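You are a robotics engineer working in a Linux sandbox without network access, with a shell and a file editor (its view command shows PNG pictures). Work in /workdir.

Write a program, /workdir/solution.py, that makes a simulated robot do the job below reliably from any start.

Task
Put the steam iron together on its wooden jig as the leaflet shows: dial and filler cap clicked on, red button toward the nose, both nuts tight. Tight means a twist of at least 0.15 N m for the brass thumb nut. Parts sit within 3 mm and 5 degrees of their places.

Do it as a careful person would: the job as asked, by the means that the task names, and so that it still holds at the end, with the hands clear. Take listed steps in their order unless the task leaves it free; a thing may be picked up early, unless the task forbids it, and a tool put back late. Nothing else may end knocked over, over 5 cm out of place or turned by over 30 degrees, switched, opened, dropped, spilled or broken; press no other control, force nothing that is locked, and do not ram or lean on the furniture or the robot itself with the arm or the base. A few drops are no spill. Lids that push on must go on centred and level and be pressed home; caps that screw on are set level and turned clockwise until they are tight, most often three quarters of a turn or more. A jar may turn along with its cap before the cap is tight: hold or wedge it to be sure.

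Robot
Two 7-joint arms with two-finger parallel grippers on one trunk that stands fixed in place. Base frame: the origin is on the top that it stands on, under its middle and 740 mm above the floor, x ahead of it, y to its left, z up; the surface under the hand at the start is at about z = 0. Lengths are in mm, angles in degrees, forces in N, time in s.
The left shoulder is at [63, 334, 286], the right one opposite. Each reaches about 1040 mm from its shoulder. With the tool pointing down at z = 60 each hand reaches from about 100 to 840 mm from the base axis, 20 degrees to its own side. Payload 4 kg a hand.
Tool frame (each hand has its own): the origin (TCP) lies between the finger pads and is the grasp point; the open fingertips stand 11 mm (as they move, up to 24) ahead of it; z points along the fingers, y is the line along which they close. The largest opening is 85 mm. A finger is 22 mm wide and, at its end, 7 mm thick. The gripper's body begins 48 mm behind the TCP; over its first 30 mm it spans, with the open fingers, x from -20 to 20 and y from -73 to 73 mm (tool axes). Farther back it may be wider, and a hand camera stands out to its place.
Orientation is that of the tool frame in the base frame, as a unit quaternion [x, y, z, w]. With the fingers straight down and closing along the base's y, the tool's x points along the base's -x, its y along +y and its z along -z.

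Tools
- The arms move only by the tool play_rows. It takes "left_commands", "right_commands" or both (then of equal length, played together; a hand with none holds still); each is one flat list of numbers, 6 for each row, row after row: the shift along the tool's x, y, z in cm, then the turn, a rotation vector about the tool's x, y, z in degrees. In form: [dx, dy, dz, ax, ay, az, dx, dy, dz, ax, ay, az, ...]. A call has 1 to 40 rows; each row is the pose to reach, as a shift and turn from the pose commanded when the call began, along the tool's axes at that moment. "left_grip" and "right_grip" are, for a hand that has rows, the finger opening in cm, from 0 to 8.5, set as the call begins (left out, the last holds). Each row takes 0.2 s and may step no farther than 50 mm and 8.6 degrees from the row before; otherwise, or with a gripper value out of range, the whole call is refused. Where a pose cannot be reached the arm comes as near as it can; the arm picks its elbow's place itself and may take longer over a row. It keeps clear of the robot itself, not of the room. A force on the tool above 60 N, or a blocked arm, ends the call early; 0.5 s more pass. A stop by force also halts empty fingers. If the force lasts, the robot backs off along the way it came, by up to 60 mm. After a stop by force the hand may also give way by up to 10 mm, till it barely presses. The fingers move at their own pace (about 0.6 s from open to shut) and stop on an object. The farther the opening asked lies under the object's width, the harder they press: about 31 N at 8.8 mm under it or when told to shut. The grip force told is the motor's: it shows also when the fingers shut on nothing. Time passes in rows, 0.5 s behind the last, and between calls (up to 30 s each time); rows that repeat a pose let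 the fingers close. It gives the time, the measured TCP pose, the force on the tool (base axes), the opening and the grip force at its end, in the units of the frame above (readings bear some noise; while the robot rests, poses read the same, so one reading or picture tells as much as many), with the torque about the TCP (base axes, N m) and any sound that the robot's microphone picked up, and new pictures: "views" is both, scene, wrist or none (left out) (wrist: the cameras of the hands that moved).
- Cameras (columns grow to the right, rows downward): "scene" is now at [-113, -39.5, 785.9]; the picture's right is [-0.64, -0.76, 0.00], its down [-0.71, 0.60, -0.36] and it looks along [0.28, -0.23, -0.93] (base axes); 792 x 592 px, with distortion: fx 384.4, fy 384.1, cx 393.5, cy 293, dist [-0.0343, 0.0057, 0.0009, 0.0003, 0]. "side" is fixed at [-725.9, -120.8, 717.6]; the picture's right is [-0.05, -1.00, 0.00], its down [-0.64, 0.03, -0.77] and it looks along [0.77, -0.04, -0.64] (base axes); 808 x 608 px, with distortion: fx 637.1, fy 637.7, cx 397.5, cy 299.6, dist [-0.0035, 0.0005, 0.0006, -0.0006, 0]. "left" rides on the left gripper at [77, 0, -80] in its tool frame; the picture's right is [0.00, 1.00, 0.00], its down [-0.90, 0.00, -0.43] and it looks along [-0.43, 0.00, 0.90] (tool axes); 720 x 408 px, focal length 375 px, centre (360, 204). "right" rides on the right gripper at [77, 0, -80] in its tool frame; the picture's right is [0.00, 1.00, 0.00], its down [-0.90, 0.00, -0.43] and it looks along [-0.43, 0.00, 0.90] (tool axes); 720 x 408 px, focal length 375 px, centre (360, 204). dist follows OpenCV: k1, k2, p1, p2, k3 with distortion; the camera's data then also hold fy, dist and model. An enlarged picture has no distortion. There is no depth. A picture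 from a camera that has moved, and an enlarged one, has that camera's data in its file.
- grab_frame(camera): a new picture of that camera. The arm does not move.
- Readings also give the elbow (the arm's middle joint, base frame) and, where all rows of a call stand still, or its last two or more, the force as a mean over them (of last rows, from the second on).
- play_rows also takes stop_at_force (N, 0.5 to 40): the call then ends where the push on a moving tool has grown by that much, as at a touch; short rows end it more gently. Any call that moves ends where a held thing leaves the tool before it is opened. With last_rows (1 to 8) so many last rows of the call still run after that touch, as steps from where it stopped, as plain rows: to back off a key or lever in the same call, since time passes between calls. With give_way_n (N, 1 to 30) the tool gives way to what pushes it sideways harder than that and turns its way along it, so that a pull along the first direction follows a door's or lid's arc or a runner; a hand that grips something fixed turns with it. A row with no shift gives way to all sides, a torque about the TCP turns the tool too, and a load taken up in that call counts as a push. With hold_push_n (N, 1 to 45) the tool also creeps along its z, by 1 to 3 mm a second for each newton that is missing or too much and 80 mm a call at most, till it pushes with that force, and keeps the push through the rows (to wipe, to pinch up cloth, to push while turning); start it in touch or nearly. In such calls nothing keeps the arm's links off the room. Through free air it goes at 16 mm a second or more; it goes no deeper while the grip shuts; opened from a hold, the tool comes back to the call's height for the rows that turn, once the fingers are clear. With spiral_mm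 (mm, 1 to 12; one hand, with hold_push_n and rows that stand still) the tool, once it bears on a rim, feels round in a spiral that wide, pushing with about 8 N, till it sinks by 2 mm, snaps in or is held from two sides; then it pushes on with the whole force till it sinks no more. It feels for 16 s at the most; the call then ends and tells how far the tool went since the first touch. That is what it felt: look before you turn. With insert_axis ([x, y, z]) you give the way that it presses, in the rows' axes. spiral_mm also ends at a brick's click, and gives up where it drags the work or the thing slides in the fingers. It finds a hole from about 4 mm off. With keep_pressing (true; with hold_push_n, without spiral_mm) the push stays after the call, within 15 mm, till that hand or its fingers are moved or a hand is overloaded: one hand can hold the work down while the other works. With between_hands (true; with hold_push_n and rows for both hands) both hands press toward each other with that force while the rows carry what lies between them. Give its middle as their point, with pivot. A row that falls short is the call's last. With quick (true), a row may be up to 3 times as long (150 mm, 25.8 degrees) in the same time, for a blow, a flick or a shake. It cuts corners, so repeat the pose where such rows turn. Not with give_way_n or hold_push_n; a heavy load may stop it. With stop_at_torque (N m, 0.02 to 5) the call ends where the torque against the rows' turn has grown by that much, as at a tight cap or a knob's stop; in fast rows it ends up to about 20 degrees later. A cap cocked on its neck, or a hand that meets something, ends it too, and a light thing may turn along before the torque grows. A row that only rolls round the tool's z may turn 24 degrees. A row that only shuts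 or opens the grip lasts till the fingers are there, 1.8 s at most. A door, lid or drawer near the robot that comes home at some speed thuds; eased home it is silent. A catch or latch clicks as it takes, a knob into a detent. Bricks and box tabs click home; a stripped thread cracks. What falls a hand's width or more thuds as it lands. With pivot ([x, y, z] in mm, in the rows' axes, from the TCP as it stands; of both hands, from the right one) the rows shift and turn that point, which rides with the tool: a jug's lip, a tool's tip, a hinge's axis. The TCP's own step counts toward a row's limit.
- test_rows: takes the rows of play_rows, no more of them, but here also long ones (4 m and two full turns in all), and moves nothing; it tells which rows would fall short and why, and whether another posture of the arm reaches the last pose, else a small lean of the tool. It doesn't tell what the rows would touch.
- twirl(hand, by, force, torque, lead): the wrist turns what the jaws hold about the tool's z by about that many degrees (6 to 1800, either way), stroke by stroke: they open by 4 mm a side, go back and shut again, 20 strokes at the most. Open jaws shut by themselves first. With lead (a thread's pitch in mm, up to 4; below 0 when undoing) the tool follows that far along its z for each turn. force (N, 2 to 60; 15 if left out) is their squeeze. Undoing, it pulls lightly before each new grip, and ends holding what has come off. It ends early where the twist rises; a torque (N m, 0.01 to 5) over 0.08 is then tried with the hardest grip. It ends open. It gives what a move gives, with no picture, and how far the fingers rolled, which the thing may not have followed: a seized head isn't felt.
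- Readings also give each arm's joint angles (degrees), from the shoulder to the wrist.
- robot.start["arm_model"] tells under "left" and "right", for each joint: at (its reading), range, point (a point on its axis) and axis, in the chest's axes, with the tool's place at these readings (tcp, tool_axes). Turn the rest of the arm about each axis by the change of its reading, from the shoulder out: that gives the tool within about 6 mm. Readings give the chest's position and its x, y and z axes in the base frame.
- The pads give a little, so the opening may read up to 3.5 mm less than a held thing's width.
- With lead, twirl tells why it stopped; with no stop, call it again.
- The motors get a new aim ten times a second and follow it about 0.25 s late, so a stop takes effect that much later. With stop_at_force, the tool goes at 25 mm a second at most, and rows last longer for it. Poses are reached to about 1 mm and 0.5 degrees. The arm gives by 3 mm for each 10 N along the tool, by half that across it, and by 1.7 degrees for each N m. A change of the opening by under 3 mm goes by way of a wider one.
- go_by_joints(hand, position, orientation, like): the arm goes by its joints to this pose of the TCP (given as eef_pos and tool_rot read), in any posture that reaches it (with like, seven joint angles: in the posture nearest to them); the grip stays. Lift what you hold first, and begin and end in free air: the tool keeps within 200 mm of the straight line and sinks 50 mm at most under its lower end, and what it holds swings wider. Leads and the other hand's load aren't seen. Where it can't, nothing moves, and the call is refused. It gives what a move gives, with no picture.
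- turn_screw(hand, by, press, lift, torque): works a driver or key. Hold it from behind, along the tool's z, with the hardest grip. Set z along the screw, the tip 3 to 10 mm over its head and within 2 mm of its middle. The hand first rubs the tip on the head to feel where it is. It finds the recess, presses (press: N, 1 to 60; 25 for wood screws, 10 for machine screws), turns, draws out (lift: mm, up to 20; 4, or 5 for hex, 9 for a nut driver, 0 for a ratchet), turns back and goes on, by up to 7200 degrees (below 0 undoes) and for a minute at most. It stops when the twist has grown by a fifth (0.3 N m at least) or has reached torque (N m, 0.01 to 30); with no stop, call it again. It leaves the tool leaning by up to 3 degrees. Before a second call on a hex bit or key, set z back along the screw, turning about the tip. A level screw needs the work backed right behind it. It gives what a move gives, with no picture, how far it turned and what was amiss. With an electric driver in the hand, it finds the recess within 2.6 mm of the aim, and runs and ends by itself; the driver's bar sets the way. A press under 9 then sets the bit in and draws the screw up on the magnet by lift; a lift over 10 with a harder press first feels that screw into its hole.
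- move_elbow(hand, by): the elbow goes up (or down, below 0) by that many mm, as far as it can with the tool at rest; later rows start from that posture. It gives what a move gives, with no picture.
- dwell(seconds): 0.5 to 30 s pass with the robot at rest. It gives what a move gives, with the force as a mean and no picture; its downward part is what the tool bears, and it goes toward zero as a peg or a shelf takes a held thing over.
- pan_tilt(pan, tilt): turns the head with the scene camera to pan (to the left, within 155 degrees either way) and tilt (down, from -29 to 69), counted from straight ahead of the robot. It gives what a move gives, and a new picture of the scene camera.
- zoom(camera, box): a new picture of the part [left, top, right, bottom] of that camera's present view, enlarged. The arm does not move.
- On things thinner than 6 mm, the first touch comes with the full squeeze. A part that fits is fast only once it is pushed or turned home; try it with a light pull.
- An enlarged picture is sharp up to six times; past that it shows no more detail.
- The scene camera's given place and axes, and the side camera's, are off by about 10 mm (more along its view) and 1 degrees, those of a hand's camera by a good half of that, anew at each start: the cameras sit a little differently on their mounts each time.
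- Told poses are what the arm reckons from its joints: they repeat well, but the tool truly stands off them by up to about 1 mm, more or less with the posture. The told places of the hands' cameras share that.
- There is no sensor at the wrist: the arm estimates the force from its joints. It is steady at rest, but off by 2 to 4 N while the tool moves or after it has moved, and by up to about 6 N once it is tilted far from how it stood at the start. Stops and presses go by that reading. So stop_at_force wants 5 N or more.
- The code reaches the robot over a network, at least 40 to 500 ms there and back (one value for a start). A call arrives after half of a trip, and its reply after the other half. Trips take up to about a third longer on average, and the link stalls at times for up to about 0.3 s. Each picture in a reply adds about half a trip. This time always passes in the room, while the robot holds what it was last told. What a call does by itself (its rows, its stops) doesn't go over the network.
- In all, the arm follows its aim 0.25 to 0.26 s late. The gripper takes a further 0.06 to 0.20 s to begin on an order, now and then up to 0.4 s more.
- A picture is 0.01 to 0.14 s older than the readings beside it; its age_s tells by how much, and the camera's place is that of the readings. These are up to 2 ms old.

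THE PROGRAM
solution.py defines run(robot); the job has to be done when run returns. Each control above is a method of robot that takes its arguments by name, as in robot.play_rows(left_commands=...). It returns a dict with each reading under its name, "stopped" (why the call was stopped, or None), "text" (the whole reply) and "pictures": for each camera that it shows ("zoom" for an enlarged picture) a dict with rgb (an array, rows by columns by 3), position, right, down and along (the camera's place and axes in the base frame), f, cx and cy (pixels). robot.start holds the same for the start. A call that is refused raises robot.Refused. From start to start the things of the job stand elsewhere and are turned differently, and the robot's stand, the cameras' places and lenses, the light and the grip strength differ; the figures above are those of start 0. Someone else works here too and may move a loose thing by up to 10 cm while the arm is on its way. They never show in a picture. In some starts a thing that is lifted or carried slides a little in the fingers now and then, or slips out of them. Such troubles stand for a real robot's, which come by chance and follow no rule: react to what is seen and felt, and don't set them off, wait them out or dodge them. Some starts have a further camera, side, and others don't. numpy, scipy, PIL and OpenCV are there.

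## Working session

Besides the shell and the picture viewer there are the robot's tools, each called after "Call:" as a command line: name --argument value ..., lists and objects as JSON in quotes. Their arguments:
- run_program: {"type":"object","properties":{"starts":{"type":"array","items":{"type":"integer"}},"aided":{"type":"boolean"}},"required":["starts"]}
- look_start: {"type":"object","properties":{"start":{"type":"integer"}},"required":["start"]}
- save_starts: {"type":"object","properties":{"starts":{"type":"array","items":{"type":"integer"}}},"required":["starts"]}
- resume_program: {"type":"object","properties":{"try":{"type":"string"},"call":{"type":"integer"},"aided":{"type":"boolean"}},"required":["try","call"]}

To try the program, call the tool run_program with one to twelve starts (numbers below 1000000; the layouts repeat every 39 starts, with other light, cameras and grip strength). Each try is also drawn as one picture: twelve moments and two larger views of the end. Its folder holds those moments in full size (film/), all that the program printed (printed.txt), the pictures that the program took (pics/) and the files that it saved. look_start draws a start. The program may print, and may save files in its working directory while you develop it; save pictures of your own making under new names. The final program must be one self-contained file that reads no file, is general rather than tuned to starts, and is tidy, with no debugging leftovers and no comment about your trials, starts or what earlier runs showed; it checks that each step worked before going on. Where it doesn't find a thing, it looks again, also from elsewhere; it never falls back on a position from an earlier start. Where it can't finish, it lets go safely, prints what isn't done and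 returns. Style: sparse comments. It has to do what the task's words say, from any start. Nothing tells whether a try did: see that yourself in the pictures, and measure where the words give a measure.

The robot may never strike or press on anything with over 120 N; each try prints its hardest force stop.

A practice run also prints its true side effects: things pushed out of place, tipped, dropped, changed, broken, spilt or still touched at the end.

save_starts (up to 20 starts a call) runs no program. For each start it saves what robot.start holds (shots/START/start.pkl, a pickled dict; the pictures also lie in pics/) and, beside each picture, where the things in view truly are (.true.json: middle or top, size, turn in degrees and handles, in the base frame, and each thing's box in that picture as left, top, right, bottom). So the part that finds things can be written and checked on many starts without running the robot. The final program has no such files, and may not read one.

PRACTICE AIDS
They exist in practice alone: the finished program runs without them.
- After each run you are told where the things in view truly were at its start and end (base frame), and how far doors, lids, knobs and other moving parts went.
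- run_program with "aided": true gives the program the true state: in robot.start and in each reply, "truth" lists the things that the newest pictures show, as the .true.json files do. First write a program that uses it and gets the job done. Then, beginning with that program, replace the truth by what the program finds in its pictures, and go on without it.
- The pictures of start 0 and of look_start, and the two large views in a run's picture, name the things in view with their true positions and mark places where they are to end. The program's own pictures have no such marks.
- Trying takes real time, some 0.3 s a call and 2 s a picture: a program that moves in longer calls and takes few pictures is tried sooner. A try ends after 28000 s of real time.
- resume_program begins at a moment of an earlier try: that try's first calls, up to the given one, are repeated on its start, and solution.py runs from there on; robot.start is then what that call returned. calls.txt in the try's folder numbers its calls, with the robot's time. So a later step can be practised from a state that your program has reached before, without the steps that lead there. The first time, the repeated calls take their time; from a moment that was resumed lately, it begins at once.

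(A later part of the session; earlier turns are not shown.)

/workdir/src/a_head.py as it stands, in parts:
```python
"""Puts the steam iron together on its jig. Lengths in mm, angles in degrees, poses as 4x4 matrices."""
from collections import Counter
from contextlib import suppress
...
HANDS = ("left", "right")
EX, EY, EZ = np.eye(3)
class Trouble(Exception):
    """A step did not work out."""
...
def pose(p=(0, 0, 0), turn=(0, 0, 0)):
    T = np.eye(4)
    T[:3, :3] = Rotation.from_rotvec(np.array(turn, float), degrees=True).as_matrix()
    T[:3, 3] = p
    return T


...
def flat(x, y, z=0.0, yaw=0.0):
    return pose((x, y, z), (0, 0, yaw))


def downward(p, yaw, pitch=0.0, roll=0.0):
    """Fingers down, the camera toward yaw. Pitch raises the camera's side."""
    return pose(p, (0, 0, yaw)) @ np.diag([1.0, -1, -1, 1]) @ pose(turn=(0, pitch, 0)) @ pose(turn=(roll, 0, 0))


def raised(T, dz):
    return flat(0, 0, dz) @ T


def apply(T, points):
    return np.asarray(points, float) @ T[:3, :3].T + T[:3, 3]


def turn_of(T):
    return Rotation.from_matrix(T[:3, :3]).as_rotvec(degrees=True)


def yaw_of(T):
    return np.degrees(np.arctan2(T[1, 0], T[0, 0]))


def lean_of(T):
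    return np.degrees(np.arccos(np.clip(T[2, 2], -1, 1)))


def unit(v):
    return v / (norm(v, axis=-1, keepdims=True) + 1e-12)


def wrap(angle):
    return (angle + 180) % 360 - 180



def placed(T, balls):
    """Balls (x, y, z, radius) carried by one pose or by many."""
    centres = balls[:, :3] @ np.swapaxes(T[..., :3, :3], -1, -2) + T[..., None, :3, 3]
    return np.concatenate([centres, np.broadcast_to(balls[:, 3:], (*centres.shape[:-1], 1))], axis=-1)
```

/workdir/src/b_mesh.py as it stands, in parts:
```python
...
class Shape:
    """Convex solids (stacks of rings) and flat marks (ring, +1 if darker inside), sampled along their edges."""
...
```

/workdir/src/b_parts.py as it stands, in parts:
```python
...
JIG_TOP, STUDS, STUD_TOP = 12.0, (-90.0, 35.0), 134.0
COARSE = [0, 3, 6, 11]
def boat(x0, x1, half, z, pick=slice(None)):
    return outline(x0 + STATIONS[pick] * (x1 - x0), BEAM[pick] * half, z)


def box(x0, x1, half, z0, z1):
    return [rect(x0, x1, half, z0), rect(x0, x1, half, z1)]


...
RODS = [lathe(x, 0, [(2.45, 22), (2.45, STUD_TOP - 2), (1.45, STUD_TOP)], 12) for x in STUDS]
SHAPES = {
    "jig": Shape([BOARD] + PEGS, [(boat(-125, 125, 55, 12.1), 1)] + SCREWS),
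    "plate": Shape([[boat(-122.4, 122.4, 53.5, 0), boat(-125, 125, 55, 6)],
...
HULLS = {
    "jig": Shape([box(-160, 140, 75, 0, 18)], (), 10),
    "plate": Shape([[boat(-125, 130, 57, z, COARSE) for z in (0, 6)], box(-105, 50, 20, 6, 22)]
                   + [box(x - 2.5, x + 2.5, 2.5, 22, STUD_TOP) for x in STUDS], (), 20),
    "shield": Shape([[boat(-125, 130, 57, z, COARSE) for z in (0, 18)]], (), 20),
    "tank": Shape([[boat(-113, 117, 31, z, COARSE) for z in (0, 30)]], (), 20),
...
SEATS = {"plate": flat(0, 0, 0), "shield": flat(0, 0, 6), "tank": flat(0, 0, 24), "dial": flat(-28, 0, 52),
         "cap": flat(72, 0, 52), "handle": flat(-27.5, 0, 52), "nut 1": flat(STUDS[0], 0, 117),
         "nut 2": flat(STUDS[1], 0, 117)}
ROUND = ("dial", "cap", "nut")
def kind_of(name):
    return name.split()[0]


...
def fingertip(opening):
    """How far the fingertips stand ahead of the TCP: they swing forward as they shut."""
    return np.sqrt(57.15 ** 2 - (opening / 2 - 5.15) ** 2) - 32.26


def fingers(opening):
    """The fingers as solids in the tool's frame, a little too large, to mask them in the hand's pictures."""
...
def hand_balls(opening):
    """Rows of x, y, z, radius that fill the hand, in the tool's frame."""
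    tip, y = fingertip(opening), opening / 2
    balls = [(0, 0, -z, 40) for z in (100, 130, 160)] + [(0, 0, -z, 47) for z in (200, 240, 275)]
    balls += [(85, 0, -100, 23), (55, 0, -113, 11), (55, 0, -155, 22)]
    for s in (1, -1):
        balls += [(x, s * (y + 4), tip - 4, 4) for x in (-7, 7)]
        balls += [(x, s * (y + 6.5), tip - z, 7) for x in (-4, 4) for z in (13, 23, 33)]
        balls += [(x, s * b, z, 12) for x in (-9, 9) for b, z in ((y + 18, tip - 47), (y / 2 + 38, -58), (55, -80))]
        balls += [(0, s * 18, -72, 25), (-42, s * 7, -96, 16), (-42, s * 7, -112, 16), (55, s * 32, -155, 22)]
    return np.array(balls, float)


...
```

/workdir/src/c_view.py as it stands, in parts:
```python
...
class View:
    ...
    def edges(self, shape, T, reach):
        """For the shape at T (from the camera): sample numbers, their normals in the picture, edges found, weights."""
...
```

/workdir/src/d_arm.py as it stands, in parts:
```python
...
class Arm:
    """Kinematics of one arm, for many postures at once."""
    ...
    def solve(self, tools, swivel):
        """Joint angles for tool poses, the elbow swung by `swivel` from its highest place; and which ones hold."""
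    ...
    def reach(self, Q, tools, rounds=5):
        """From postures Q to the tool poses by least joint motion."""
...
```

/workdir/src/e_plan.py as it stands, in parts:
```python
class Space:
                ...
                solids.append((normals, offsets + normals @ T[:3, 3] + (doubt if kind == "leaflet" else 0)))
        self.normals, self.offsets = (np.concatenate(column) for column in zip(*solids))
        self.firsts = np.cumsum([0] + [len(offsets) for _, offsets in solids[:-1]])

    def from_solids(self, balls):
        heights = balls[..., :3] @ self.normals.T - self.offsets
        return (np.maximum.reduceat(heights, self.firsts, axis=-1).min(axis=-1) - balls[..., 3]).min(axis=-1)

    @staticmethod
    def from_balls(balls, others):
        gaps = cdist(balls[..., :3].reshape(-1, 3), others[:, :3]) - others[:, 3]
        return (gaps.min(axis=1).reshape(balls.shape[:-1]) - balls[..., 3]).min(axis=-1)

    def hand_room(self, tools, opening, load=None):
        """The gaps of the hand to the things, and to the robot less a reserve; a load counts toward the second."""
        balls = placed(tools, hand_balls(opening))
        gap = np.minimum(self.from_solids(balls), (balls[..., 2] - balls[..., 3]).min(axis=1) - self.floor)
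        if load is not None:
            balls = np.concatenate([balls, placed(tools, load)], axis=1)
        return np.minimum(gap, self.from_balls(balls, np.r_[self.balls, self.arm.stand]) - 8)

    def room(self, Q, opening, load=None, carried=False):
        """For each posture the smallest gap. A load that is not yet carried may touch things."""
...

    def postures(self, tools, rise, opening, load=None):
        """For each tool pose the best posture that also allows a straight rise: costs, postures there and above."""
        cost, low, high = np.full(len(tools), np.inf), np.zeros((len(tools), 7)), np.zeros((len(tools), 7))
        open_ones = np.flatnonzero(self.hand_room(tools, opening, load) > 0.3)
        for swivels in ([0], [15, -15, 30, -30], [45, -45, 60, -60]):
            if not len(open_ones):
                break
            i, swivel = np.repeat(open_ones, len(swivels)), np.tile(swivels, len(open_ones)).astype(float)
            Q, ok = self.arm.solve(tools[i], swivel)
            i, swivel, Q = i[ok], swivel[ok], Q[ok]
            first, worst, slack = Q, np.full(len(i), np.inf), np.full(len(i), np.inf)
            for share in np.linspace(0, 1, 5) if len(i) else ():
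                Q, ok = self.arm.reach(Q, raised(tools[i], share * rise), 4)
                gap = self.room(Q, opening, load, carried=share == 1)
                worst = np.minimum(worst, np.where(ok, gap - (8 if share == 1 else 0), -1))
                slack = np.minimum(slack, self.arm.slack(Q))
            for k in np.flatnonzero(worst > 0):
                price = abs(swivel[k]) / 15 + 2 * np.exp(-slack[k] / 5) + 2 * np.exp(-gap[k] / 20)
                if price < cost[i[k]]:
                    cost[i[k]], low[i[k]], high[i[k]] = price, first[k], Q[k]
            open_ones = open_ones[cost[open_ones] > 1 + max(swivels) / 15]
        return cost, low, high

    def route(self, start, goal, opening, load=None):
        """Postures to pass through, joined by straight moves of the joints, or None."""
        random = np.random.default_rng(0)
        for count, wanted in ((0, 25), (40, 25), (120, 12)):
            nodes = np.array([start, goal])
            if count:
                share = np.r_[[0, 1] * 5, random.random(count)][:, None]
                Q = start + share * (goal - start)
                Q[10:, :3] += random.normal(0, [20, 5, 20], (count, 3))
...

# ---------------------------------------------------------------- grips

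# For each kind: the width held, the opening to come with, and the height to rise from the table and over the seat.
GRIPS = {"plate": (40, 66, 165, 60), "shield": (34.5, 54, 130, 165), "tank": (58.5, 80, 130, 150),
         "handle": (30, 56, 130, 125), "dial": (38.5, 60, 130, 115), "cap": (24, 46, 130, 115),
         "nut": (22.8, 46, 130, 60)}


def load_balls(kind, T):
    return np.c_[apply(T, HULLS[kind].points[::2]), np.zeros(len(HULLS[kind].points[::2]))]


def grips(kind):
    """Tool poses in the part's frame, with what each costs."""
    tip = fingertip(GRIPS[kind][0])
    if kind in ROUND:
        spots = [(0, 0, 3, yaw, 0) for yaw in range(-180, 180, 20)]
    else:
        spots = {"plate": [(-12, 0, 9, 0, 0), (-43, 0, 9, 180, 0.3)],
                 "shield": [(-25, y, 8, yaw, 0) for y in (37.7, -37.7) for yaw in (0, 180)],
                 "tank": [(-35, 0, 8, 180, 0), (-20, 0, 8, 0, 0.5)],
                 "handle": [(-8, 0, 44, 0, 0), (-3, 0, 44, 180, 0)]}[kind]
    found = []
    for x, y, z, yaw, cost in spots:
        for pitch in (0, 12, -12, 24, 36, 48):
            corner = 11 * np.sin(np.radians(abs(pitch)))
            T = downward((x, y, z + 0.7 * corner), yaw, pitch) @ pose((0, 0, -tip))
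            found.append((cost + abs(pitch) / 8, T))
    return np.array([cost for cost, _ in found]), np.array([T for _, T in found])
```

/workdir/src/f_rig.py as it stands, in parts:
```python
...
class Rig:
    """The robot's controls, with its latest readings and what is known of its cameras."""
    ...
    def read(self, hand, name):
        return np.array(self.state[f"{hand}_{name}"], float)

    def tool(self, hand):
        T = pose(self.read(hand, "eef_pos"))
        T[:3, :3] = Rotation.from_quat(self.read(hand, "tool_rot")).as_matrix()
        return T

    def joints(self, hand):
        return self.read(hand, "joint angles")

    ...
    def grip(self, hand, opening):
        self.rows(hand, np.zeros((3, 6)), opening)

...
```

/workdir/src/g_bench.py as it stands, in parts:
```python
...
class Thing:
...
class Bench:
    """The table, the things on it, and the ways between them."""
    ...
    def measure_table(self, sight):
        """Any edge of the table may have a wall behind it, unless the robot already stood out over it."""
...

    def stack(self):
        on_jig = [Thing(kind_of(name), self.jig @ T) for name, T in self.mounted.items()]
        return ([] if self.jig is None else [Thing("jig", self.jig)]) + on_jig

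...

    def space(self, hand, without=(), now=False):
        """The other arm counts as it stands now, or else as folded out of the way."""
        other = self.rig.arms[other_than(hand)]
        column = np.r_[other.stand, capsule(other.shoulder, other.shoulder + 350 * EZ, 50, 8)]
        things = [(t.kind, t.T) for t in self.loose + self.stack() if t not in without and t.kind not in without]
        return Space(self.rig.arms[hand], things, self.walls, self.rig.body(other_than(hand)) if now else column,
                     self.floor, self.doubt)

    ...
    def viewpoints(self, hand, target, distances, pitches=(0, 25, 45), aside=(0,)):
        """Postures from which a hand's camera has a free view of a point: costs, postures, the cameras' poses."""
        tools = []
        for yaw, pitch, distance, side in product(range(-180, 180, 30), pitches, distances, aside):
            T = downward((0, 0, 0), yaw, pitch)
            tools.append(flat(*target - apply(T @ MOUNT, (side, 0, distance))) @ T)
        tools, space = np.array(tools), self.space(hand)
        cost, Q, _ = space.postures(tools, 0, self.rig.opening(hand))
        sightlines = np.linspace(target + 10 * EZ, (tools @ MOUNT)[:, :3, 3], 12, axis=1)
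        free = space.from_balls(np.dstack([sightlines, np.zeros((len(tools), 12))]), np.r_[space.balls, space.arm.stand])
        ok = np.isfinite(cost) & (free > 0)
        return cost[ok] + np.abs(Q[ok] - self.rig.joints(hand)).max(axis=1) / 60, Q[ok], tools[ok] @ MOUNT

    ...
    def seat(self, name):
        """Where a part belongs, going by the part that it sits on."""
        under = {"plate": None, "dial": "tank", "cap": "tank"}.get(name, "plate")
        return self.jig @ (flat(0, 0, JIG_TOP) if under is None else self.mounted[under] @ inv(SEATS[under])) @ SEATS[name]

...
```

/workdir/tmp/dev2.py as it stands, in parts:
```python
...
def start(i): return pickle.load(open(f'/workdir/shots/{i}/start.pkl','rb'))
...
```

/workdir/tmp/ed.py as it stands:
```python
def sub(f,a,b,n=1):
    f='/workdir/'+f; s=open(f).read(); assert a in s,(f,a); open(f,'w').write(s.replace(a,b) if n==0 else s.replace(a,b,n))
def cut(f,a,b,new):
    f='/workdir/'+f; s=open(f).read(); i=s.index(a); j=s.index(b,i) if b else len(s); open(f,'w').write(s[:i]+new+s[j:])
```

```bash
cd /workdir
python - <<'E'
exec(open('tmp/dev2.py').read())
s=start(0); print(s['arm_model']['left']['range']); print([ (k) for k in s if k not in('pictures',)])
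a=Arm(s['arm_model']['left'],np.array(s['chest position'])); print(a.lengths)
E
python - <<'E'
exec(open('/workdir/tmp/ed.py').read())
sub('src/b_parts.py','''    "plate": Shape([[boat(-125, 130, 57, z, COARSE) for z in (0, 6)], box(-105, 50, 20, 6, 22)]
                   + [box(x - 2.5, x + 2.5, 2.5, 22, STUD_TOP) for x in STUDS], (), 20),
''','''    "plate": Shape([[boat(-125, 130, 57, z, COARSE) for z in (0, 6)], box(-105, 50, 20, 6, 22)] + POSTS, (), 20),
    "studs": Shape(POSTS, (), 20),
''')
sub('src/b_parts.py','SHAPES = {\n','POSTS = [box(x - 2.5, x + 2.5, 2.5, 22, STUD_TOP) for x in STUDS]\nSHAPES = {\n')
sub('src/a_head.py','''def apply(T, points):''','''def shifted(T, by):
    T = T.copy()
    T[..., :3, 3] += by
    return T


def apply(T, points):''')
sub('src/a_head.py','return flat(0, 0, dz) @ T','return shifted(T, dz * EZ)')
sub('src/a_head.py','''% 360 - 180


''','''% 360 - 180


def apart(A, B):
    """The distance and the angle between two poses."""
    return norm(A[:3, 3] - B[:3, 3]), norm(turn_of(inv(A) @ B))

''')
cut('src/e_plan.py','    def postures(','    def route(','''    def postures(self, tools, shifts, opening, load=None):
        """For each tool pose the best posture that also allows a straight shift: costs, postures before and after."""
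        cost, before, after = np.full(len(tools), np.inf), np.zeros((len(tools), 7)), np.zeros((len(tools), 7))
        shifts = np.broadcast_to(shifts, (len(tools), 3))
        wrists = norm(tools[:, :3, 3] - self.arm.lengths[2] * tools[:, :3, 2] - self.arm.shoulder, axis=1)
        open_ones = np.flatnonzero((wrists > 230) & (wrists < self.arm.lengths[:2].sum()))
        if len(open_ones):
            open_ones = open_ones[self.hand_room(tools[open_ones], opening, load) > 0.3]
        for swivels in ([0], [15, -15, 30, -30], [45, -45, 60, -60]):
            if not len(open_ones):
                break
            i, swivel = np.repeat(open_ones, len(swivels)), np.tile(swivels, len(open_ones)).astype(float)
            Q, ok = self.arm.solve(tools[i], swivel)
            first, slack, gap = Q, np.full(len(i), np.inf), np.zeros(len(i))
            for share in np.linspace(0, 1, 7 if shifts.any() else 1):
                i, swivel, first, Q, slack, gap = (column[ok] for column in (i, swivel, first, Q, slack, gap))
                if not len(i):
                    ok = ok[:0]
                    break
                Q, ok = self.arm.reach(Q, shifted(tools[i], share * shifts[i]), 3)
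                last = share == 1 or not shifts.any()
                gap = self.room(Q, opening, load, carried=last)
                ok, slack = ok & (gap > (8 if last else 0)), np.minimum(slack, self.arm.slack(Q))
            for k in np.flatnonzero(ok):
                price = abs(swivel[k]) / 15 + 2 * np.exp(-slack[k] / 5) + 2 * np.exp(-gap[k] / 20)
                if price < cost[i[k]]:
                    cost[i[k]], before[i[k]], after[i[k]] = price, first[k], Q[k]
            open_ones = open_ones[cost[open_ones] > 1 + max(swivels) / 15]
        return cost, before, after

''')
cut('src/e_plan.py','# ---------------------------------------------------------------- grips',None,'''# ---------------------------------------------------------------- grips

# The width held, the opening to come with, and how far to draw back from the table and to rise over the seat.
Grip = namedtuple("Grip", "width opening retreat rise")
GRIPS = {"plate": Grip(40, 66, 165, 150), "shield": Grip(34.5, 54, 130, 160), "tank": Grip(58.5, 80, 130, 150),
         "handle": Grip(30, 56, 130, 125), "dial": Grip(39, 60, 130, 115), "cap": Grip(24, 46, 130, 115),
         "nut": Grip(23.5, 46, 130, 70)}
# Where the fingertips go in a part's frame: x, y, z, yaw, and what that costs.
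SPOTS = {"plate": [(-12, 0, 9, 0, 0), (-43, 0, 9, 180, 0.3)],
         "shield": [(-25, y, 8, yaw, 0) for y in (37.7, -37.7) for yaw in (0, 180)],
         "tank": [(-35, 0, 8, 180, 0), (-20, 0, 8, 0, 0.5)],
         "handle": [(-8, 0, 44, 0, 0), (-3, 0, 44, 180, 0)],
         **{kind: [(0, 0, 3.5, yaw, 0) for yaw in range(-180, 180, 20)] for kind in ROUND}}
PITCHES = (0, 6, -6, 12, -12, 24, -24, 36, 48)


def load_balls(kind, T):
    return np.c_[apply(T, HULLS[kind].points[::2]), np.zeros(len(HULLS[kind].points[::2]))]


def grips(kind, alongs=(0,), skews=(0,), rolls=(0,)):
    """Tool poses in the part's frame, with what each costs."""
    width, found = GRIPS[kind].width, []
    for (x, y, z, yaw, cost), along, skew, roll, pitch in product(SPOTS[kind], alongs, skews, rolls, PITCHES):
        corner = 8 * np.sin(np.radians(abs(pitch))) + (width / 2 + 8) * np.sin(np.radians(abs(roll)))
        T = downward((x + along, y, z + corner), yaw + skew, pitch, roll) @ pose((0, 0, -fingertip(width)))
        found.append((cost + abs(pitch) / 8 + abs(along) / 30 + abs(skew) / 12 + abs(roll) / 5, T))
    return np.array([cost for cost, _ in found]), np.array([T for _, T in found])


def way_out(tools):
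    """The direction in which a hand leaves the table: between straight up and back along its fingers."""
    return unit(EZ - tools[..., :3, 2])
''')
sub('src/a_head.py','from collections import Counter','from collections import Counter, namedtuple')
sub('src/g_bench.py','space.postures(tools, 0, self.rig.opening(hand))','space.postures(tools, np.zeros(3), self.rig.opening(hand))')
sub('src/g_bench.py','''        things = [(t.kind, t.T) for t in self.loose + self.stack() if t not in without and t.kind not in without]
''','''        things = [(t.kind, t.T) for t in self.loose + self.stack() if t is not without]
        things += [("studs", without.T)] if without and without.kind == "plate" else []
''')
sub('src/g_bench.py','def space(self, hand, without=(), now=False):','def space(self, hand, without=None, now=False):')
E
cat > src/h_choose.py <<'E'


# ---------------------------------------------------------------- choosing how to take a part

Plan = namedtuple("Plan", "cost purpose hand thing grip posture opening shift", defaults=[None])


class Planner:
    """A part goes straight to its seat if it can; else it is laid down elsewhere first, or towed out of a corner."""

    def __init__(self, bench, name):
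        self.bench, self.name, self.kind = bench, name, kind_of(name)
        self.sizes = GRIPS[self.kind]
        self.costs, self.grips = grips(self.kind)
        self.at_seat = {}
        for hand in bench.hands():
            cost = self.over_seat(hand, self.grips)[0]
            if self.kind in ROUND:
                cost = np.tile(cost.reshape(-1, len(PITCHES)).min(axis=0), len(SPOTS[self.kind]))
            self.at_seat[hand] = cost

    def over_seat(self, hand, grips):
        clear = 10 if self.kind == "shield" else 0
        tools = raised(self.bench.seat(self.name) @ grips, clear)
        return self.bench.space(hand).postures(tools, (self.sizes.rise - clear) * EZ, self.sizes.width + 14)

    def on_table(self, hand, thing, tools, opening=None):
        shifts = self.sizes.retreat * way_out(tools)
        cost, _, Q = self.bench.space(hand, thing).postures(tools, shifts, opening or self.sizes.opening)
        return cost + np.abs(Q - self.bench.rig.joints(hand)).max(axis=1) / 100, Q

    def plans(self, thing):
        for hand, at_seat in self.at_seat.items():
            cost, Q = self.on_table(hand, thing, thing.T @ self.grips)
            for purpose, total in (("seat", cost + self.costs + at_seat), ("lay", cost + self.costs + 12)):
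                k = total.argmin()
                if np.isfinite(total[k]):
                    yield Plan(total[k], purpose, hand, thing, self.grips[k], Q[k], self.sizes.opening)

    def best(self):
        things = [thing for thing in self.bench.loose if thing.kind == self.kind]
        plans = [plan for thing in things for plan in self.plans(thing)]
        plans = plans or [plan for thing in things for plan in self.tows(thing)]
        if not plans:
            raise Trouble(f"the {self.kind} is out of reach")
        return min(plans, key=lambda plan: plan.cost)

    def lying(self, hand, places, without=None):
        """The gap between the part, lying at each of the places, and everything else."""
        space = self.bench.space(hand, without)
        balls = placed(places, load_balls(self.kind, np.eye(4)))
        gap = np.minimum(space.from_solids(balls, table=False), space.from_balls(balls, np.r_[space.balls, space.arm.stand]))
        return np.minimum(gap, self.bench.inside(balls[..., :2]).min(axis=1))

    def tows(self, thing):
        """A rough hold is enough to slide a part over the table to where a good one fits."""
        free = self.kind in ROUND
        costs, rough = grips(self.kind, (0,) if free else (0, -35, 35), (0,) if free else (0, -25, 25), (0, -10, 10, -20, 20))
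        opening = min(self.sizes.opening + (0 if free else 12), 85)
        shifts = np.array([d * flat(0, 0, 0, a)[:3, 0] for d in (60, 110, 170) for a in range(0, 360, 30)])
        places = np.array([shifted(thing.T, share * shift) for shift in shifts for share in (0.3, 0.65, 1)])
        gaps = self.lying(HANDS[0], places, thing).reshape(-1, 3).min(axis=1)
        usable = [k for k in np.argsort(-np.minimum(gaps, 30), kind="stable")[:16] if gaps[k] > 0]
        gains = np.array([min((plan.cost for plan in self.plans_at(thing, places[3 * k + 2])), default=np.inf) for k in usable])
        for hand in self.at_seat if usable else ():
            cost, Q = self.on_table(hand, thing, thing.T @ rough, opening)
            for k in np.argsort(cost + costs)[:6]:
                tools = np.tile(thing.T @ rough[k], (len(usable), 1, 1))
                total = cost[k] + costs[k] + gains / 3 - np.minimum(gaps[usable], 30) / 10 + norm(shifts[usable], axis=1) / 100
                total += self.bench.space(hand, thing).postures(raised(tools, 9), shifts[usable], opening)[0]
                if np.isfinite(total.min()):
                    yield Plan(total.min(), "tow", hand, thing, rough[k], Q[k], opening, shifts[usable][total.argmin()])

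    def plans_at(self, thing, T):
        lay, thing.T = thing.T, T
        plans = list(self.plans(thing))
        thing.T = lay
        return plans

    def resting_place(self, hand, held):
        """A free place to lay the part down, from which it can go straight to its seat. `held` is its pose in the tool."""
        low, high = self.bench.area.min(axis=0), self.bench.area.max(axis=0)
        grid = np.mgrid[low[0]:high[0]:45, low[1]:high[1]:45].reshape(2, -1).T
        placer = min(self.at_seat, key=lambda h: (self.at_seat[h] + self.costs).min())
        strain = sum(((norm(grid - self.bench.rig.arms[h].shoulder[:2], axis=1) - 480) / 220) ** 4 for h in (hand, placer))
        order = np.argsort(strain)[:150]
        places = np.array([flat(x, y, 0, yaw) for x, y in grid[order] for yaw in range(0, 360, 30)])
        gaps = self.lying(hand, places)
        cost = np.repeat(strain[order], 12) - np.minimum(gaps, 70) / 15 + np.where(gaps > 20, 0, np.inf)
        order = np.argsort(cost)[:200]
        tools = places[order] @ inv(held)
        laying, _, Q = self.bench.space(hand).postures(tools, self.sizes.retreat * way_out(tools), self.sizes.opening)
        cost = cost[order] + laying + np.abs(Q - self.bench.rig.joints(hand)).max(axis=1) / 100
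        best = (np.inf, None, None)
        for k in np.argsort(cost)[:min(25, np.isfinite(cost).sum())]:
            onward = min((plan.cost for plan in self.plans(Thing(self.kind, places[order[k]]))), default=50)
            best = min(best, (cost[k] + onward, places[order[k]], Q[k]), key=lambda option: option[0])
            if onward < (self.at_seat[placer] + self.costs).min() + 3:
                break
        if best[1] is None:
            raise Trouble(f"there is no room to lay the {self.kind} down")
        return best[1:]
E
python - <<'E'
exec(open('/workdir/tmp/ed.py').read())
cut('src/e_plan.py','    def from_solids(','    @staticmethod','''    def from_solids(self, balls, table=True):
        heights = np.maximum.reduceat(balls[..., :3] @ self.normals.T - self.offsets, self.firsts, axis=-1)
        return (heights[..., 0 if table else 1:].min(axis=-1) - balls[..., 3]).min(axis=-1)

''')
sub('src/g_bench.py','''    def stack(self):''','''    def inside(self, points):
        """How far points lie within the table's edges."""
        inward = unit(np.roll(self.area, -1, axis=0) - self.area)
        return (points @ inward.T - (inward * self.area).sum(axis=1)).min(axis=-1)

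    def hands(self):
        return [hand for hand in HANDS if hand in self.rig.calibrated]

    def stack(self):''')
E
cat > tmp/t9.py <<'E'
exec(open('/workdir/tmp/dev2.py').read())
class Fake:
    class Refused(Exception): pass
    def __init__(s,i): s.start=start(i)
def mk(i):
    s,arms,things,J,walls=room(i)
    rig=Rig(Fake(i)); b=Bench(rig); rig.calibrated=set(HANDS); b.floor=0; b.doubt=10
    b.jig=J; b.loose=[Thing(k,T) for k,T in things]
    b.table=np.array([apply(J,(x,y,0))[:2] for x in np.linspace(-710,690,40) for y in np.linspace(-370,480,30)])
    class S: table_points=lambda s:np.zeros((0,2))
    b.measure_table(S())
    return rig,b
if __name__=='__main__':
  for i in map(int,sys.argv[1:]) if len(sys.argv)>1 else range(39):
    rig,b=mk(i); t0=time.time(); out=[]
    for name in SEATS:
        o=''
        try:
            P=Planner(b,name)
            for it in range(4):
                p=P.best(); o+=f'{p.purpose[0] if p.purpose!="seat" else ""}{p.hand[0].upper()}{p.cost:.0f}'
                if p.purpose=='seat': break
                if p.purpose=='tow': p.thing.T=shifted(p.thing.T,p.shift); o+=f'[{lean_of(p.grip@np.diag([1,-1,-1,1])):.0f}]>'
                else:
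                    b.loose.remove(p.thing); T,q=P.resting_place(p.hand,inv(p.grip)); b.loose.append(Thing(P.kind,T)); o+='>'
            b.loose.remove(p.thing)
        except Trouble as e:
            o+='FAIL '+str(e); t=[t for t in b.loose if t.kind==kind_of(name)]
            if t: o+=f'@{t[0].T[:2,3]}{yaw_of(t[0].T):.0f}'; b.loose.remove(t[0])
        b.mounted[name]=inv(b.jig)@b.seat(name); out.append(name[:2]+':'+o)
    print(i,' '.join(out),f'{time.time()-t0:.0f}s',flush=True)
E
export OMP_NUM_THREADS=1; (python tmp/t9.py $(seq 0 2 38) > tmp/a.txt 2>&1 &  python tmp/t9.py $(seq 1 2 38) > tmp/b.txt 2>&1; wait); cat tmp/a.txt tmp/b.txt | sort -n
```

```text
[[-175.0, 175.0], [-126.0, 126.0], [-175.0, 175.0], [2.0, 145.0], [-175.0, 175.0], [-117.0, 117.0], [-175.0, 175.0]]
['stopped', 'text', 'clock', 'left_eef_pos', 'left_tool_rot', 'left_force', 'left_ft_torque', 'left_gripper_width', 'left_finger_force', 'left_joint angles', 'left_elbow', 'right_eef_pos', 'right_tool_rot', 'right_force', 'right_ft_torque', 'right_gripper_width', 'right_finger_force', 'right_joint angles', 'right_elbow', 'chest position', 'chest axes', 'head pan, tilt', 'arm_model']
[420.82 314.35 309.5 ]
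0 pl:FAIL the plate is out of reach@[201. 117.]-127 sh:R4 ta:L1 di:L1 ca:L1 ha:L4 nu:L3 nu:L6 3s
1 pl:FAIL the plate is out of reach@[ 245. -146.]-92 sh:lR16>R2 ta:R1 di:L1 ca:R4 ha:tL11[26]>lL17>R1 nu:R1 nu:R1 5s
2 pl:FAIL the plate is out of reach@[185.  71.]75 sh:R2 ta:L2 di:R1 ca:L1 ha:R1 nu:L0 nu:L4 4s
3 pl:FAIL the plate is out of reach@[121. 630.]34 sh:R1 ta:L3 di:L1 ca:L2 ha:R1 nu:L1 nu:R1 3s
4 pl:FAIL the plate is out of reach@[201. 232.]-97 sh:lL16>L1 ta:L1 di:R1 ca:L1 ha:R1 nu:R1 nu:R3 4s
5 pl:FAIL the plate is out of reach@[ 252. -217.]-47 sh:FAIL the shield is out of reach@[ 912. -159.]-84 ta:R2 di:L1 ca:R2 ha:L2 nu:L1 nu:R1 5s
6 pl:FAIL the plate is out of reach@[282. 107.]-89 sh:R1 ta:R1 di:L2 ca:L3 ha:R1 nu:L1 nu:L1 4s
7 pl:FAIL the plate is out of reach@[170.  59.]-77 sh:R3 ta:L2 di:L1 ca:L2 ha:R2 nu:L1 nu:L1 4s
8 pl:FAIL the plate is out of reach@[231. 454.]106 sh:R1 ta:L1 di:R0 ca:R1 ha:L1 nu:R0 nu:R0 4s
9 pl:FAIL the plate is out of reach@[206. 290.]105 sh:R2 ta:L1 di:R1 ca:L1 ha:R1 nu:R1 nu:L1 4s
10 pl:FAIL the plate is out of reach@[178. 612.]167 sh:L1 ta:L3 di:R2 ca:R1 ha:R0 nu:L1 nu:R0 3s
11 pl:FAIL the plate is out of reach@[ 204. -107.]159 sh:lR16>L1 ta:R1 di:L2 ca:R4 ha:L6 nu:L1 nu:R1 4s
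12 pl:FAIL the plate is out of reach@[207. -86.]6 sh:R1 ta:R2 di:L1 ca:L1 ha:L4 nu:L1 nu:L2 4s
13 pl:FAIL the plate is out of reach@[182. 118.]-82 sh:R2 ta:L1 di:L1 ca:R2 ha:R1 nu:L1 nu:R1 4s
14 pl:FAIL the plate is out of reach@[264.  85.]-92 sh:R8 ta:L2 di:R1 ca:R2 ha:R1 nu:L0 nu:L2 4s
15 pl:FAIL the plate is out of reach@[ 297. -162.]-169 sh:lR17>L1 ta:R2 di:L1 ca:L4 ha:lR19>L1 nu:L1 nu:L1 5s
16 pl:FAIL the plate is out of reach@[210.  95.]168 sh:R2 ta:L1 di:L1 ca:L8 ha:R1 nu:L1 nu:R3 3s
17 pl:FAIL the plate is out of reach@[145. 532.]160 sh:L1 ta:L3 di:L1 ca:R1 ha:L1 nu:L1 nu:R0 3s
18 pl:FAIL the plate is out of reach@[276. 103.]90 sh:R8 ta:L1 di:L1 ca:L2 ha:R1 nu:L1 nu:L4 4s
19 pl:FAIL the plate is out of reach@[181.  24.]-71 sh:R4 ta:L2 di:tL6[20]>L2 ca:R3 ha:R2 nu:L1 nu:L2 6s
20 pl:FAIL the plate is out of reach@[215. 106.]91 sh:lR17>L1 ta:R2 di:L1 ca:R2 ha:R2 nu:L1 nu:L2 4s
21 pl:FAIL the plate is out of reach@[ 365. -171.]-24 sh:tR12[31]>lR16>L1 ta:L1 di:L1 ca:R1 ha:FAIL the handle is out of reach@[941.  90.]-106 nu:L1 nu:L1 6s
22 pl:FAIL the plate is out of reach@[195. 177.]-171 sh:R3 ta:L1 di:L1 ca:R1 ha:R1 nu:L1 nu:L1 4s
23 pl:FAIL the plate is out of reach@[ 234. -177.]-91 sh:R3 ta:L1 di:L1 ca:R2 ha:L7 nu:L1 nu:L2 4s
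24 pl:FAIL the plate is out of reach@[ 317. -226.]-34 sh:R2 ta:R1 di:L1 ca:L3 ha:R4 nu:R1 nu:L1 4s
25 pl:FAIL the plate is out of reach@[113. 623.]84 sh:L1 ta:L3 di:L1 ca:L1 ha:L1 nu:L1 nu:L1 3s
26 pl:FAIL the plate is out of reach@[ 284. -177.]-3 sh:R2 ta:R1 di:L1 ca:R4 ha:R7 nu:R1 nu:L2 4s
27 pl:FAIL the plate is out of reach@[258. 365.]-139 sh:R2 ta:R1 di:R1 ca:R1 ha:R1 nu:R0 nu:R1 4s
28 pl:FAIL the plate is out of reach@[189. 173.]163 sh:R2 ta:R1 di:R1 ca:R2 ha:R1 nu:R1 nu:R1 3s
29 pl:FAIL the plate is out of reach@[169.  71.]82 sh:R2 ta:R1 di:L0 ca:L2 ha:R1 nu:L1 nu:R1 4s
30 pl:FAIL the plate is out of reach@[ 247. -211.]-123 sh:tR15[31]>lL20>L1 ta:L1 di:R1 ca:R2 ha:L6 nu:L1 nu:L2 5s
31 pl:FAIL the plate is out of reach@[ 280. -187.]164 sh:tR10[26]>lR16>R1 ta:R2 di:L1 ca:R2 ha:L3 nu:L1 nu:R1 5s
32 pl:FAIL the plate is out of reach@[236.  71.]-100 sh:R4 ta:L1 di:L1 ca:R2 ha:R1 nu:R1 nu:R1 4s
33 pl:FAIL the plate is out of reach@[ 278. -171.]14 sh:lR18>R1 ta:R1 di:R1 ca:L4 ha:FAIL the handle is out of reach@[914.  24.]93 nu:L1 nu:L2 5s
34 pl:FAIL the plate is out of reach@[197.  12.]16 sh:R2 ta:L1 di:L1 ca:R2 ha:R2 nu:R1 nu:R1 3s
35 pl:FAIL the plate is out of reach@[ 287. -207.]-14 sh:lR14>R1 ta:R2 di:L1 ca:L1 ha:L4 nu:R1 nu:R1 4s
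36 pl:FAIL the plate is out of reach@[ 110. -170.]-17 sh:R3 ta:L1 di:L1 ca:R1 ha:L8 nu:R1 nu:R1 4s
37 pl:FAIL the plate is out of reach@[147. 593.]100 sh:L1 ta:L1 di:R0 ca:R3 ha:L1 nu:R0 nu:L1 3s
38 pl:FAIL the plate is out of reach@[209. 215.]82 sh:R1 ta:L1 di:L2 ca:L1 ha:L7 nu:R1 nu:R1 4s
```

```bash
cd /workdir && python - <<'E'
exec(open('/workdir/tmp/ed.py').read())
sub('src/b_parts.py','(55, 0, -113, 11)','(55, 0, -115, 10)')
cut('src/e_plan.py','PITCHES = ','def load_balls','''PITCHES = (0, 6, -6, 12, -12, 24, -24, 36, 48)
# How far a rough hold may differ from those: along the part, in yaw, and in roll.
ROUGH = {"plate": ((0,), (0, -25, 25), (0, -10, 10)), "shield": ((0, -45, 45), (0, -25, 25), (0, -10, 10)),
         "tank": ((0, -40, 40), (0, -20, 20), (0, -10, 10)), "handle": ((0, -15), (0, -25, 25), (0, -22, 22, -42, 42)),
         **{kind: ((0,), (0, 10), (0, -6, 6, -12, 12)) for kind in ROUND}}
HEEL = [(-115.3, y, 8, yaw, 1) for y, yaw in ((-5, 90), (5, -90))]


''')
cut('src/e_plan.py','def grips(','def way_out','''def grips(kind, spots, alongs=(0,), skews=(0,), rolls=(0,)):
    """Tool poses in the part's frame, with what each costs."""
    width, found = GRIPS[kind].width, []
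    for (x, y, z, yaw, cost), along, skew, roll, pitch in product(spots, alongs, skews, rolls, PITCHES):
        z = max(z, (9 if kind == "plate" else 3) + (width / 2 + 8) * np.sin(np.radians(abs(roll))))
        T = downward((x + along, y, z + 8 * np.sin(np.radians(abs(pitch)))), yaw + skew, pitch, roll)
        found.append((cost + abs(pitch) / 8 + abs(along) / 30 + abs(skew) / 12 + abs(roll) / 5, T))
    return np.array([cost for cost, _ in found]), np.array([T for _, T in found]) @ pose((0, 0, -fingertip(width)))


''')
sub('src/h_choose.py','grips(self.kind)\n','grips(self.kind, SPOTS[self.kind])\n')
cut('src/h_choose.py','        free = self.kind in ROUND','        shifts = np.array([d','''        costs, rough = grips(self.kind, SPOTS[self.kind], *ROUGH[self.kind])
        if self.kind == "shield":
            costs, rough = map(np.concatenate, zip((costs, rough), grips("shield", HEEL)))
        opening = min(self.sizes.opening + (-6 if self.kind in ROUND else 8), 85)
''')
E
export OMP_NUM_THREADS=1; (python tmp/t9.py $(seq 0 2 38) > tmp/a.txt 2>&1 &  python tmp/t9.py $(seq 1 2 38) > tmp/b.txt 2>&1; wait); cat tmp/a.txt tmp/b.txt | sort -n | python -c "
import sys,re
for l in sys.stdin:
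    w=l.split(); print(w[0],*[x for x in w[1:] if not re.fullmatch(r'\w\w:[LR][0-4]|\d+s',x)],end=' | ')"
```

```text
0 nu:L6 | 1 sh:lR16>R2 ha:tL11[36]>lL17>R1 | 2 | 3 | 4 sh:lL16>L1 | 5 sh:FAIL the shield is out of reach@[ 912. -159.]-84 | 6 | 7 | 8 pl:tL6[10]>L1 | 9 | 10 | 11 sh:lR16>L1 ha:L6 | 12 | 13 | 14 sh:R8 | 15 sh:lR17>L1 ha:lR19>L1 | 16 ca:L8 | 17 pl:tL6[10]>L2 | 18 sh:R8 | 19 di:tL6[13]>L1 | 20 sh:lR17>L1 | 21 sh:tR13[36]>lR16>L1 ha:FAIL the handle is out of reach@[941. 90.]-106 | 22 | 23 ha:L7 | 24 | 25 | 26 ha:R7 | 27 pl:tL7[10]>R1 | 28 | 29 | 30 sh:tR13[48]>lL18>L1 ha:L6 | 31 sh:tR9[24]>lR16>R1 | 32 | 33 sh:lR18>R1 ha:FAIL the handle is out of reach@[914. 24.]93 | 34 | 35 sh:lR14>R1 | 36 ha:L8 | 37 | 38 ha:L7 | 
```

```bash
cd /workdir && cat > tmp/t10.py <<'E'
exec(open('/workdir/tmp/t9.py').read().split("if __name__")[0])
for i,name in ((5,'shield'),(21,'handle'),(33,'handle')):
    rig,b=mk(i)
    for n in SEATS:
        if n==name: break
        b.loose.remove([t for t in b.loose if t.kind==n][0]); b.mounted[n]=inv(b.jig)@b.seat(n)
    print(i,[(t.kind,t.T[:2,3],round(yaw_of(t.T))) for t in b.loose],b.jig[:2,3],round(yaw_of(b.jig)),[(n[:2],round(o)) for n,o in b.walls])
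    P=Planner(b,name); t=[t for t in b.loose if t.kind==name][0]
    c,G=grips(name,SPOTS[name],*ROUGH[name]) if name!='shield' else grips('shield',HEEL)
    for h in HANDS:
        tools=t.T@G; sp=b.space(h,t); a=sp.arm
        w=norm(tools[:, :3, 3] - a.lengths[2] * tools[:, :3, 2] - a.shoulder, axis=1); hr=sp.hand_room(tools,64)
        Q,ok=a.solve(tools,np.zeros(len(tools))); cost,_=P.on_table(h,t,tools,64)
        print(h,w.min().round(),(w<731).sum(),((w<731)&(hr>0)).sum(),(ok&(hr>0)).sum(),np.isfinite(cost).sum(), sp.room(Q[ok],64)[:10] if ok.any() else '')
E
python tmp/t10.py
```

```text
5 [('shield', array([ 912., -159.]), -84), ('tank', array([199., 118.]), 162), ('handle', array([745., 100.]), -31), ('dial', array([382.,  28.]), -166), ('cap', array([357.,  97.]), -102), ('nut', array([ 540., -161.]), -1), ('nut', array([500., 160.]), -77), ('leaflet', array([632., 305.]), -5)] [613.56 -39.6 ] 0 [(array([ 0., -1.]), -424), (array([-1., -0.]), -1288)]
left 714.0 1 1 1 1 [2.05]
right 645.0 2 2 2 2 [12.2   2.05]
21 [('handle', array([941.,  90.]), -106), ('nut', array([553., 101.]), -90), ('nut', array([664.,  94.]), 0), ('leaflet', array([557., 291.]), -4)] [606.84 -40.45] 0 [(array([-1.,  0.]), -1282), (array([-0., -1.]), -425)]
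left 638.0 86 79 79 76 [ 23.23  23.42  23.42  23.8   23.8    0.06  25.08 -50.17 -77.94  11.55]
right 692.0 8 8 8 8 [27.02  9.93 37.83 27.02 29.52 27.02  9.91 37.83]
33 [('handle', array([914.,  24.]), 93), ('nut', array([676., 101.]), 103), ('nut', array([622.,  91.]), 0), ('leaflet', array([611., 315.]), 0)] [615.89 -40.19] 0 [(array([ 0., -1.]), -424), (array([-0.,  1.]), -414), (array([-1., -0.]), -1291)]
left 627.0 73 71 69 69 [23.23 23.42 23.42 23.8  25.08 23.23 23.42 23.42 23.8  23.8 ]
right 632.0 71 69 65 69 [23.23 23.42 23.42 23.8  25.08 27.02 29.52 34.81 31.92 25.08]
```

```bash
cd /workdir && python - <<'E'
exec(open('/workdir/tmp/ed.py').read())
cut('src/h_choose.py','        shifts = np.array([d','    def resting_place','''        shifts = np.array([d * flat(0, 0, 0, a)[:3, 0] for d in (60, 110, 170, 230) for a in range(0, 360, 30)])
        passed = np.array([shifted(thing.T, share * shift) for shift in shifts for share in (0.2, 0.4, 0.6, 0.8, 1)])
        gaps = self.lying(HANDS[0], passed, thing).reshape(-1, 5).min(axis=1)
        shifts, gaps = shifts[gaps > -3], gaps[gaps > -3]
        gains = np.array([self.cost_at(thing, shifted(thing.T, shift)) for shift in shifts])
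        gains = gains / 3 - np.minimum(gaps, 30) / 10 + norm(shifts, axis=1) / 100
        for hand in self.at_seat if len(shifts) else ():
            cost, Q = self.on_table(hand, thing, thing.T @ rough, opening)
            for k in np.argsort(cost + costs)[:6]:
                tools = np.tile(raised(thing.T @ rough[k], 9), (len(shifts), 1, 1))
                total = cost[k] + costs[k] + gains + self.bench.space(hand, thing).postures(tools, shifts, opening)[0]
                if np.isfinite(total.min()):
                    yield Plan(total.min(), "tow", hand, thing, rough[k], Q[k], opening, shifts[total.argmin()])

    def strain(self, hand, xy):
        return ((norm(xy - self.bench.rig.arms[hand].shoulder[:2], axis=-1) - 480) / 220) ** 4

    def cost_at(self, thing, T):
        """What it would cost to take the thing from another place."""
        lay, thing.T = thing.T, T
        costs = [plan.cost for plan in self.plans(thing)]
        thing.T = lay
        return min(costs, default=50 + min(self.strain(hand, T[:2, 3]) for hand in self.at_seat))

''')
sub('src/h_choose.py','''        strain = sum(((norm(grid - self.bench.rig.arms[h].shoulder[:2], axis=1) - 480) / 220) ** 4 for h in (hand, placer))
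''','''        strain = self.strain(hand, grid) + self.strain(placer, grid)
''')
sub('src/h_choose.py','''min((plan.cost for plan in self.plans(Thing(self.kind, places[order[k]]))), default=50)''','''self.cost_at(Thing(self.kind, None), places[order[k]])''')
E
cat > tmp/t9.sh <<'E'
cd /workdir; export OMP_NUM_THREADS=1; (python tmp/t9.py $(seq 0 2 38) > tmp/a.txt 2>&1 &  python tmp/t9.py $(seq 1 2 38) > tmp/b.txt 2>&1; wait); cat tmp/a.txt tmp/b.txt | sort -n | python -c "
import sys,re
for l in sys.stdin:
    w=l.split(); r=[x for x in w[1:] if not re.fullmatch(r'\w\w:[LR]\d|\ds',x)]
    if r: print(w[0],*r,end=' | ')"
E
bash tmp/t9.sh
```

```text
1 sh:lR16>R2 ha:tL11[36]>lL17>R1 | 4 sh:lL16>L1 | 5 sh:tR24[36]>tR22[12]>tR5[10]>R1 | 8 pl:tL7[10]>L1 | 11 sh:lR16>L1 | 15 sh:lR17>L1 ha:lR19>L1 | 17 pl:tL6[10]>L2 | 19 di:tL6[13]>L2 | 20 sh:lR17>L1 | 21 sh:tR9[36]>R2 ha:tL14[42]>lR20>R1 | 27 pl:tL8[10]>R2 | 30 sh:tR13[48]>lL18>L1 | 31 sh:tR7[24]>R1 | 33 sh:lR18>R1 ha:tR17[42]>lL17>L1 | 35 sh:lR14>R1 | 
```

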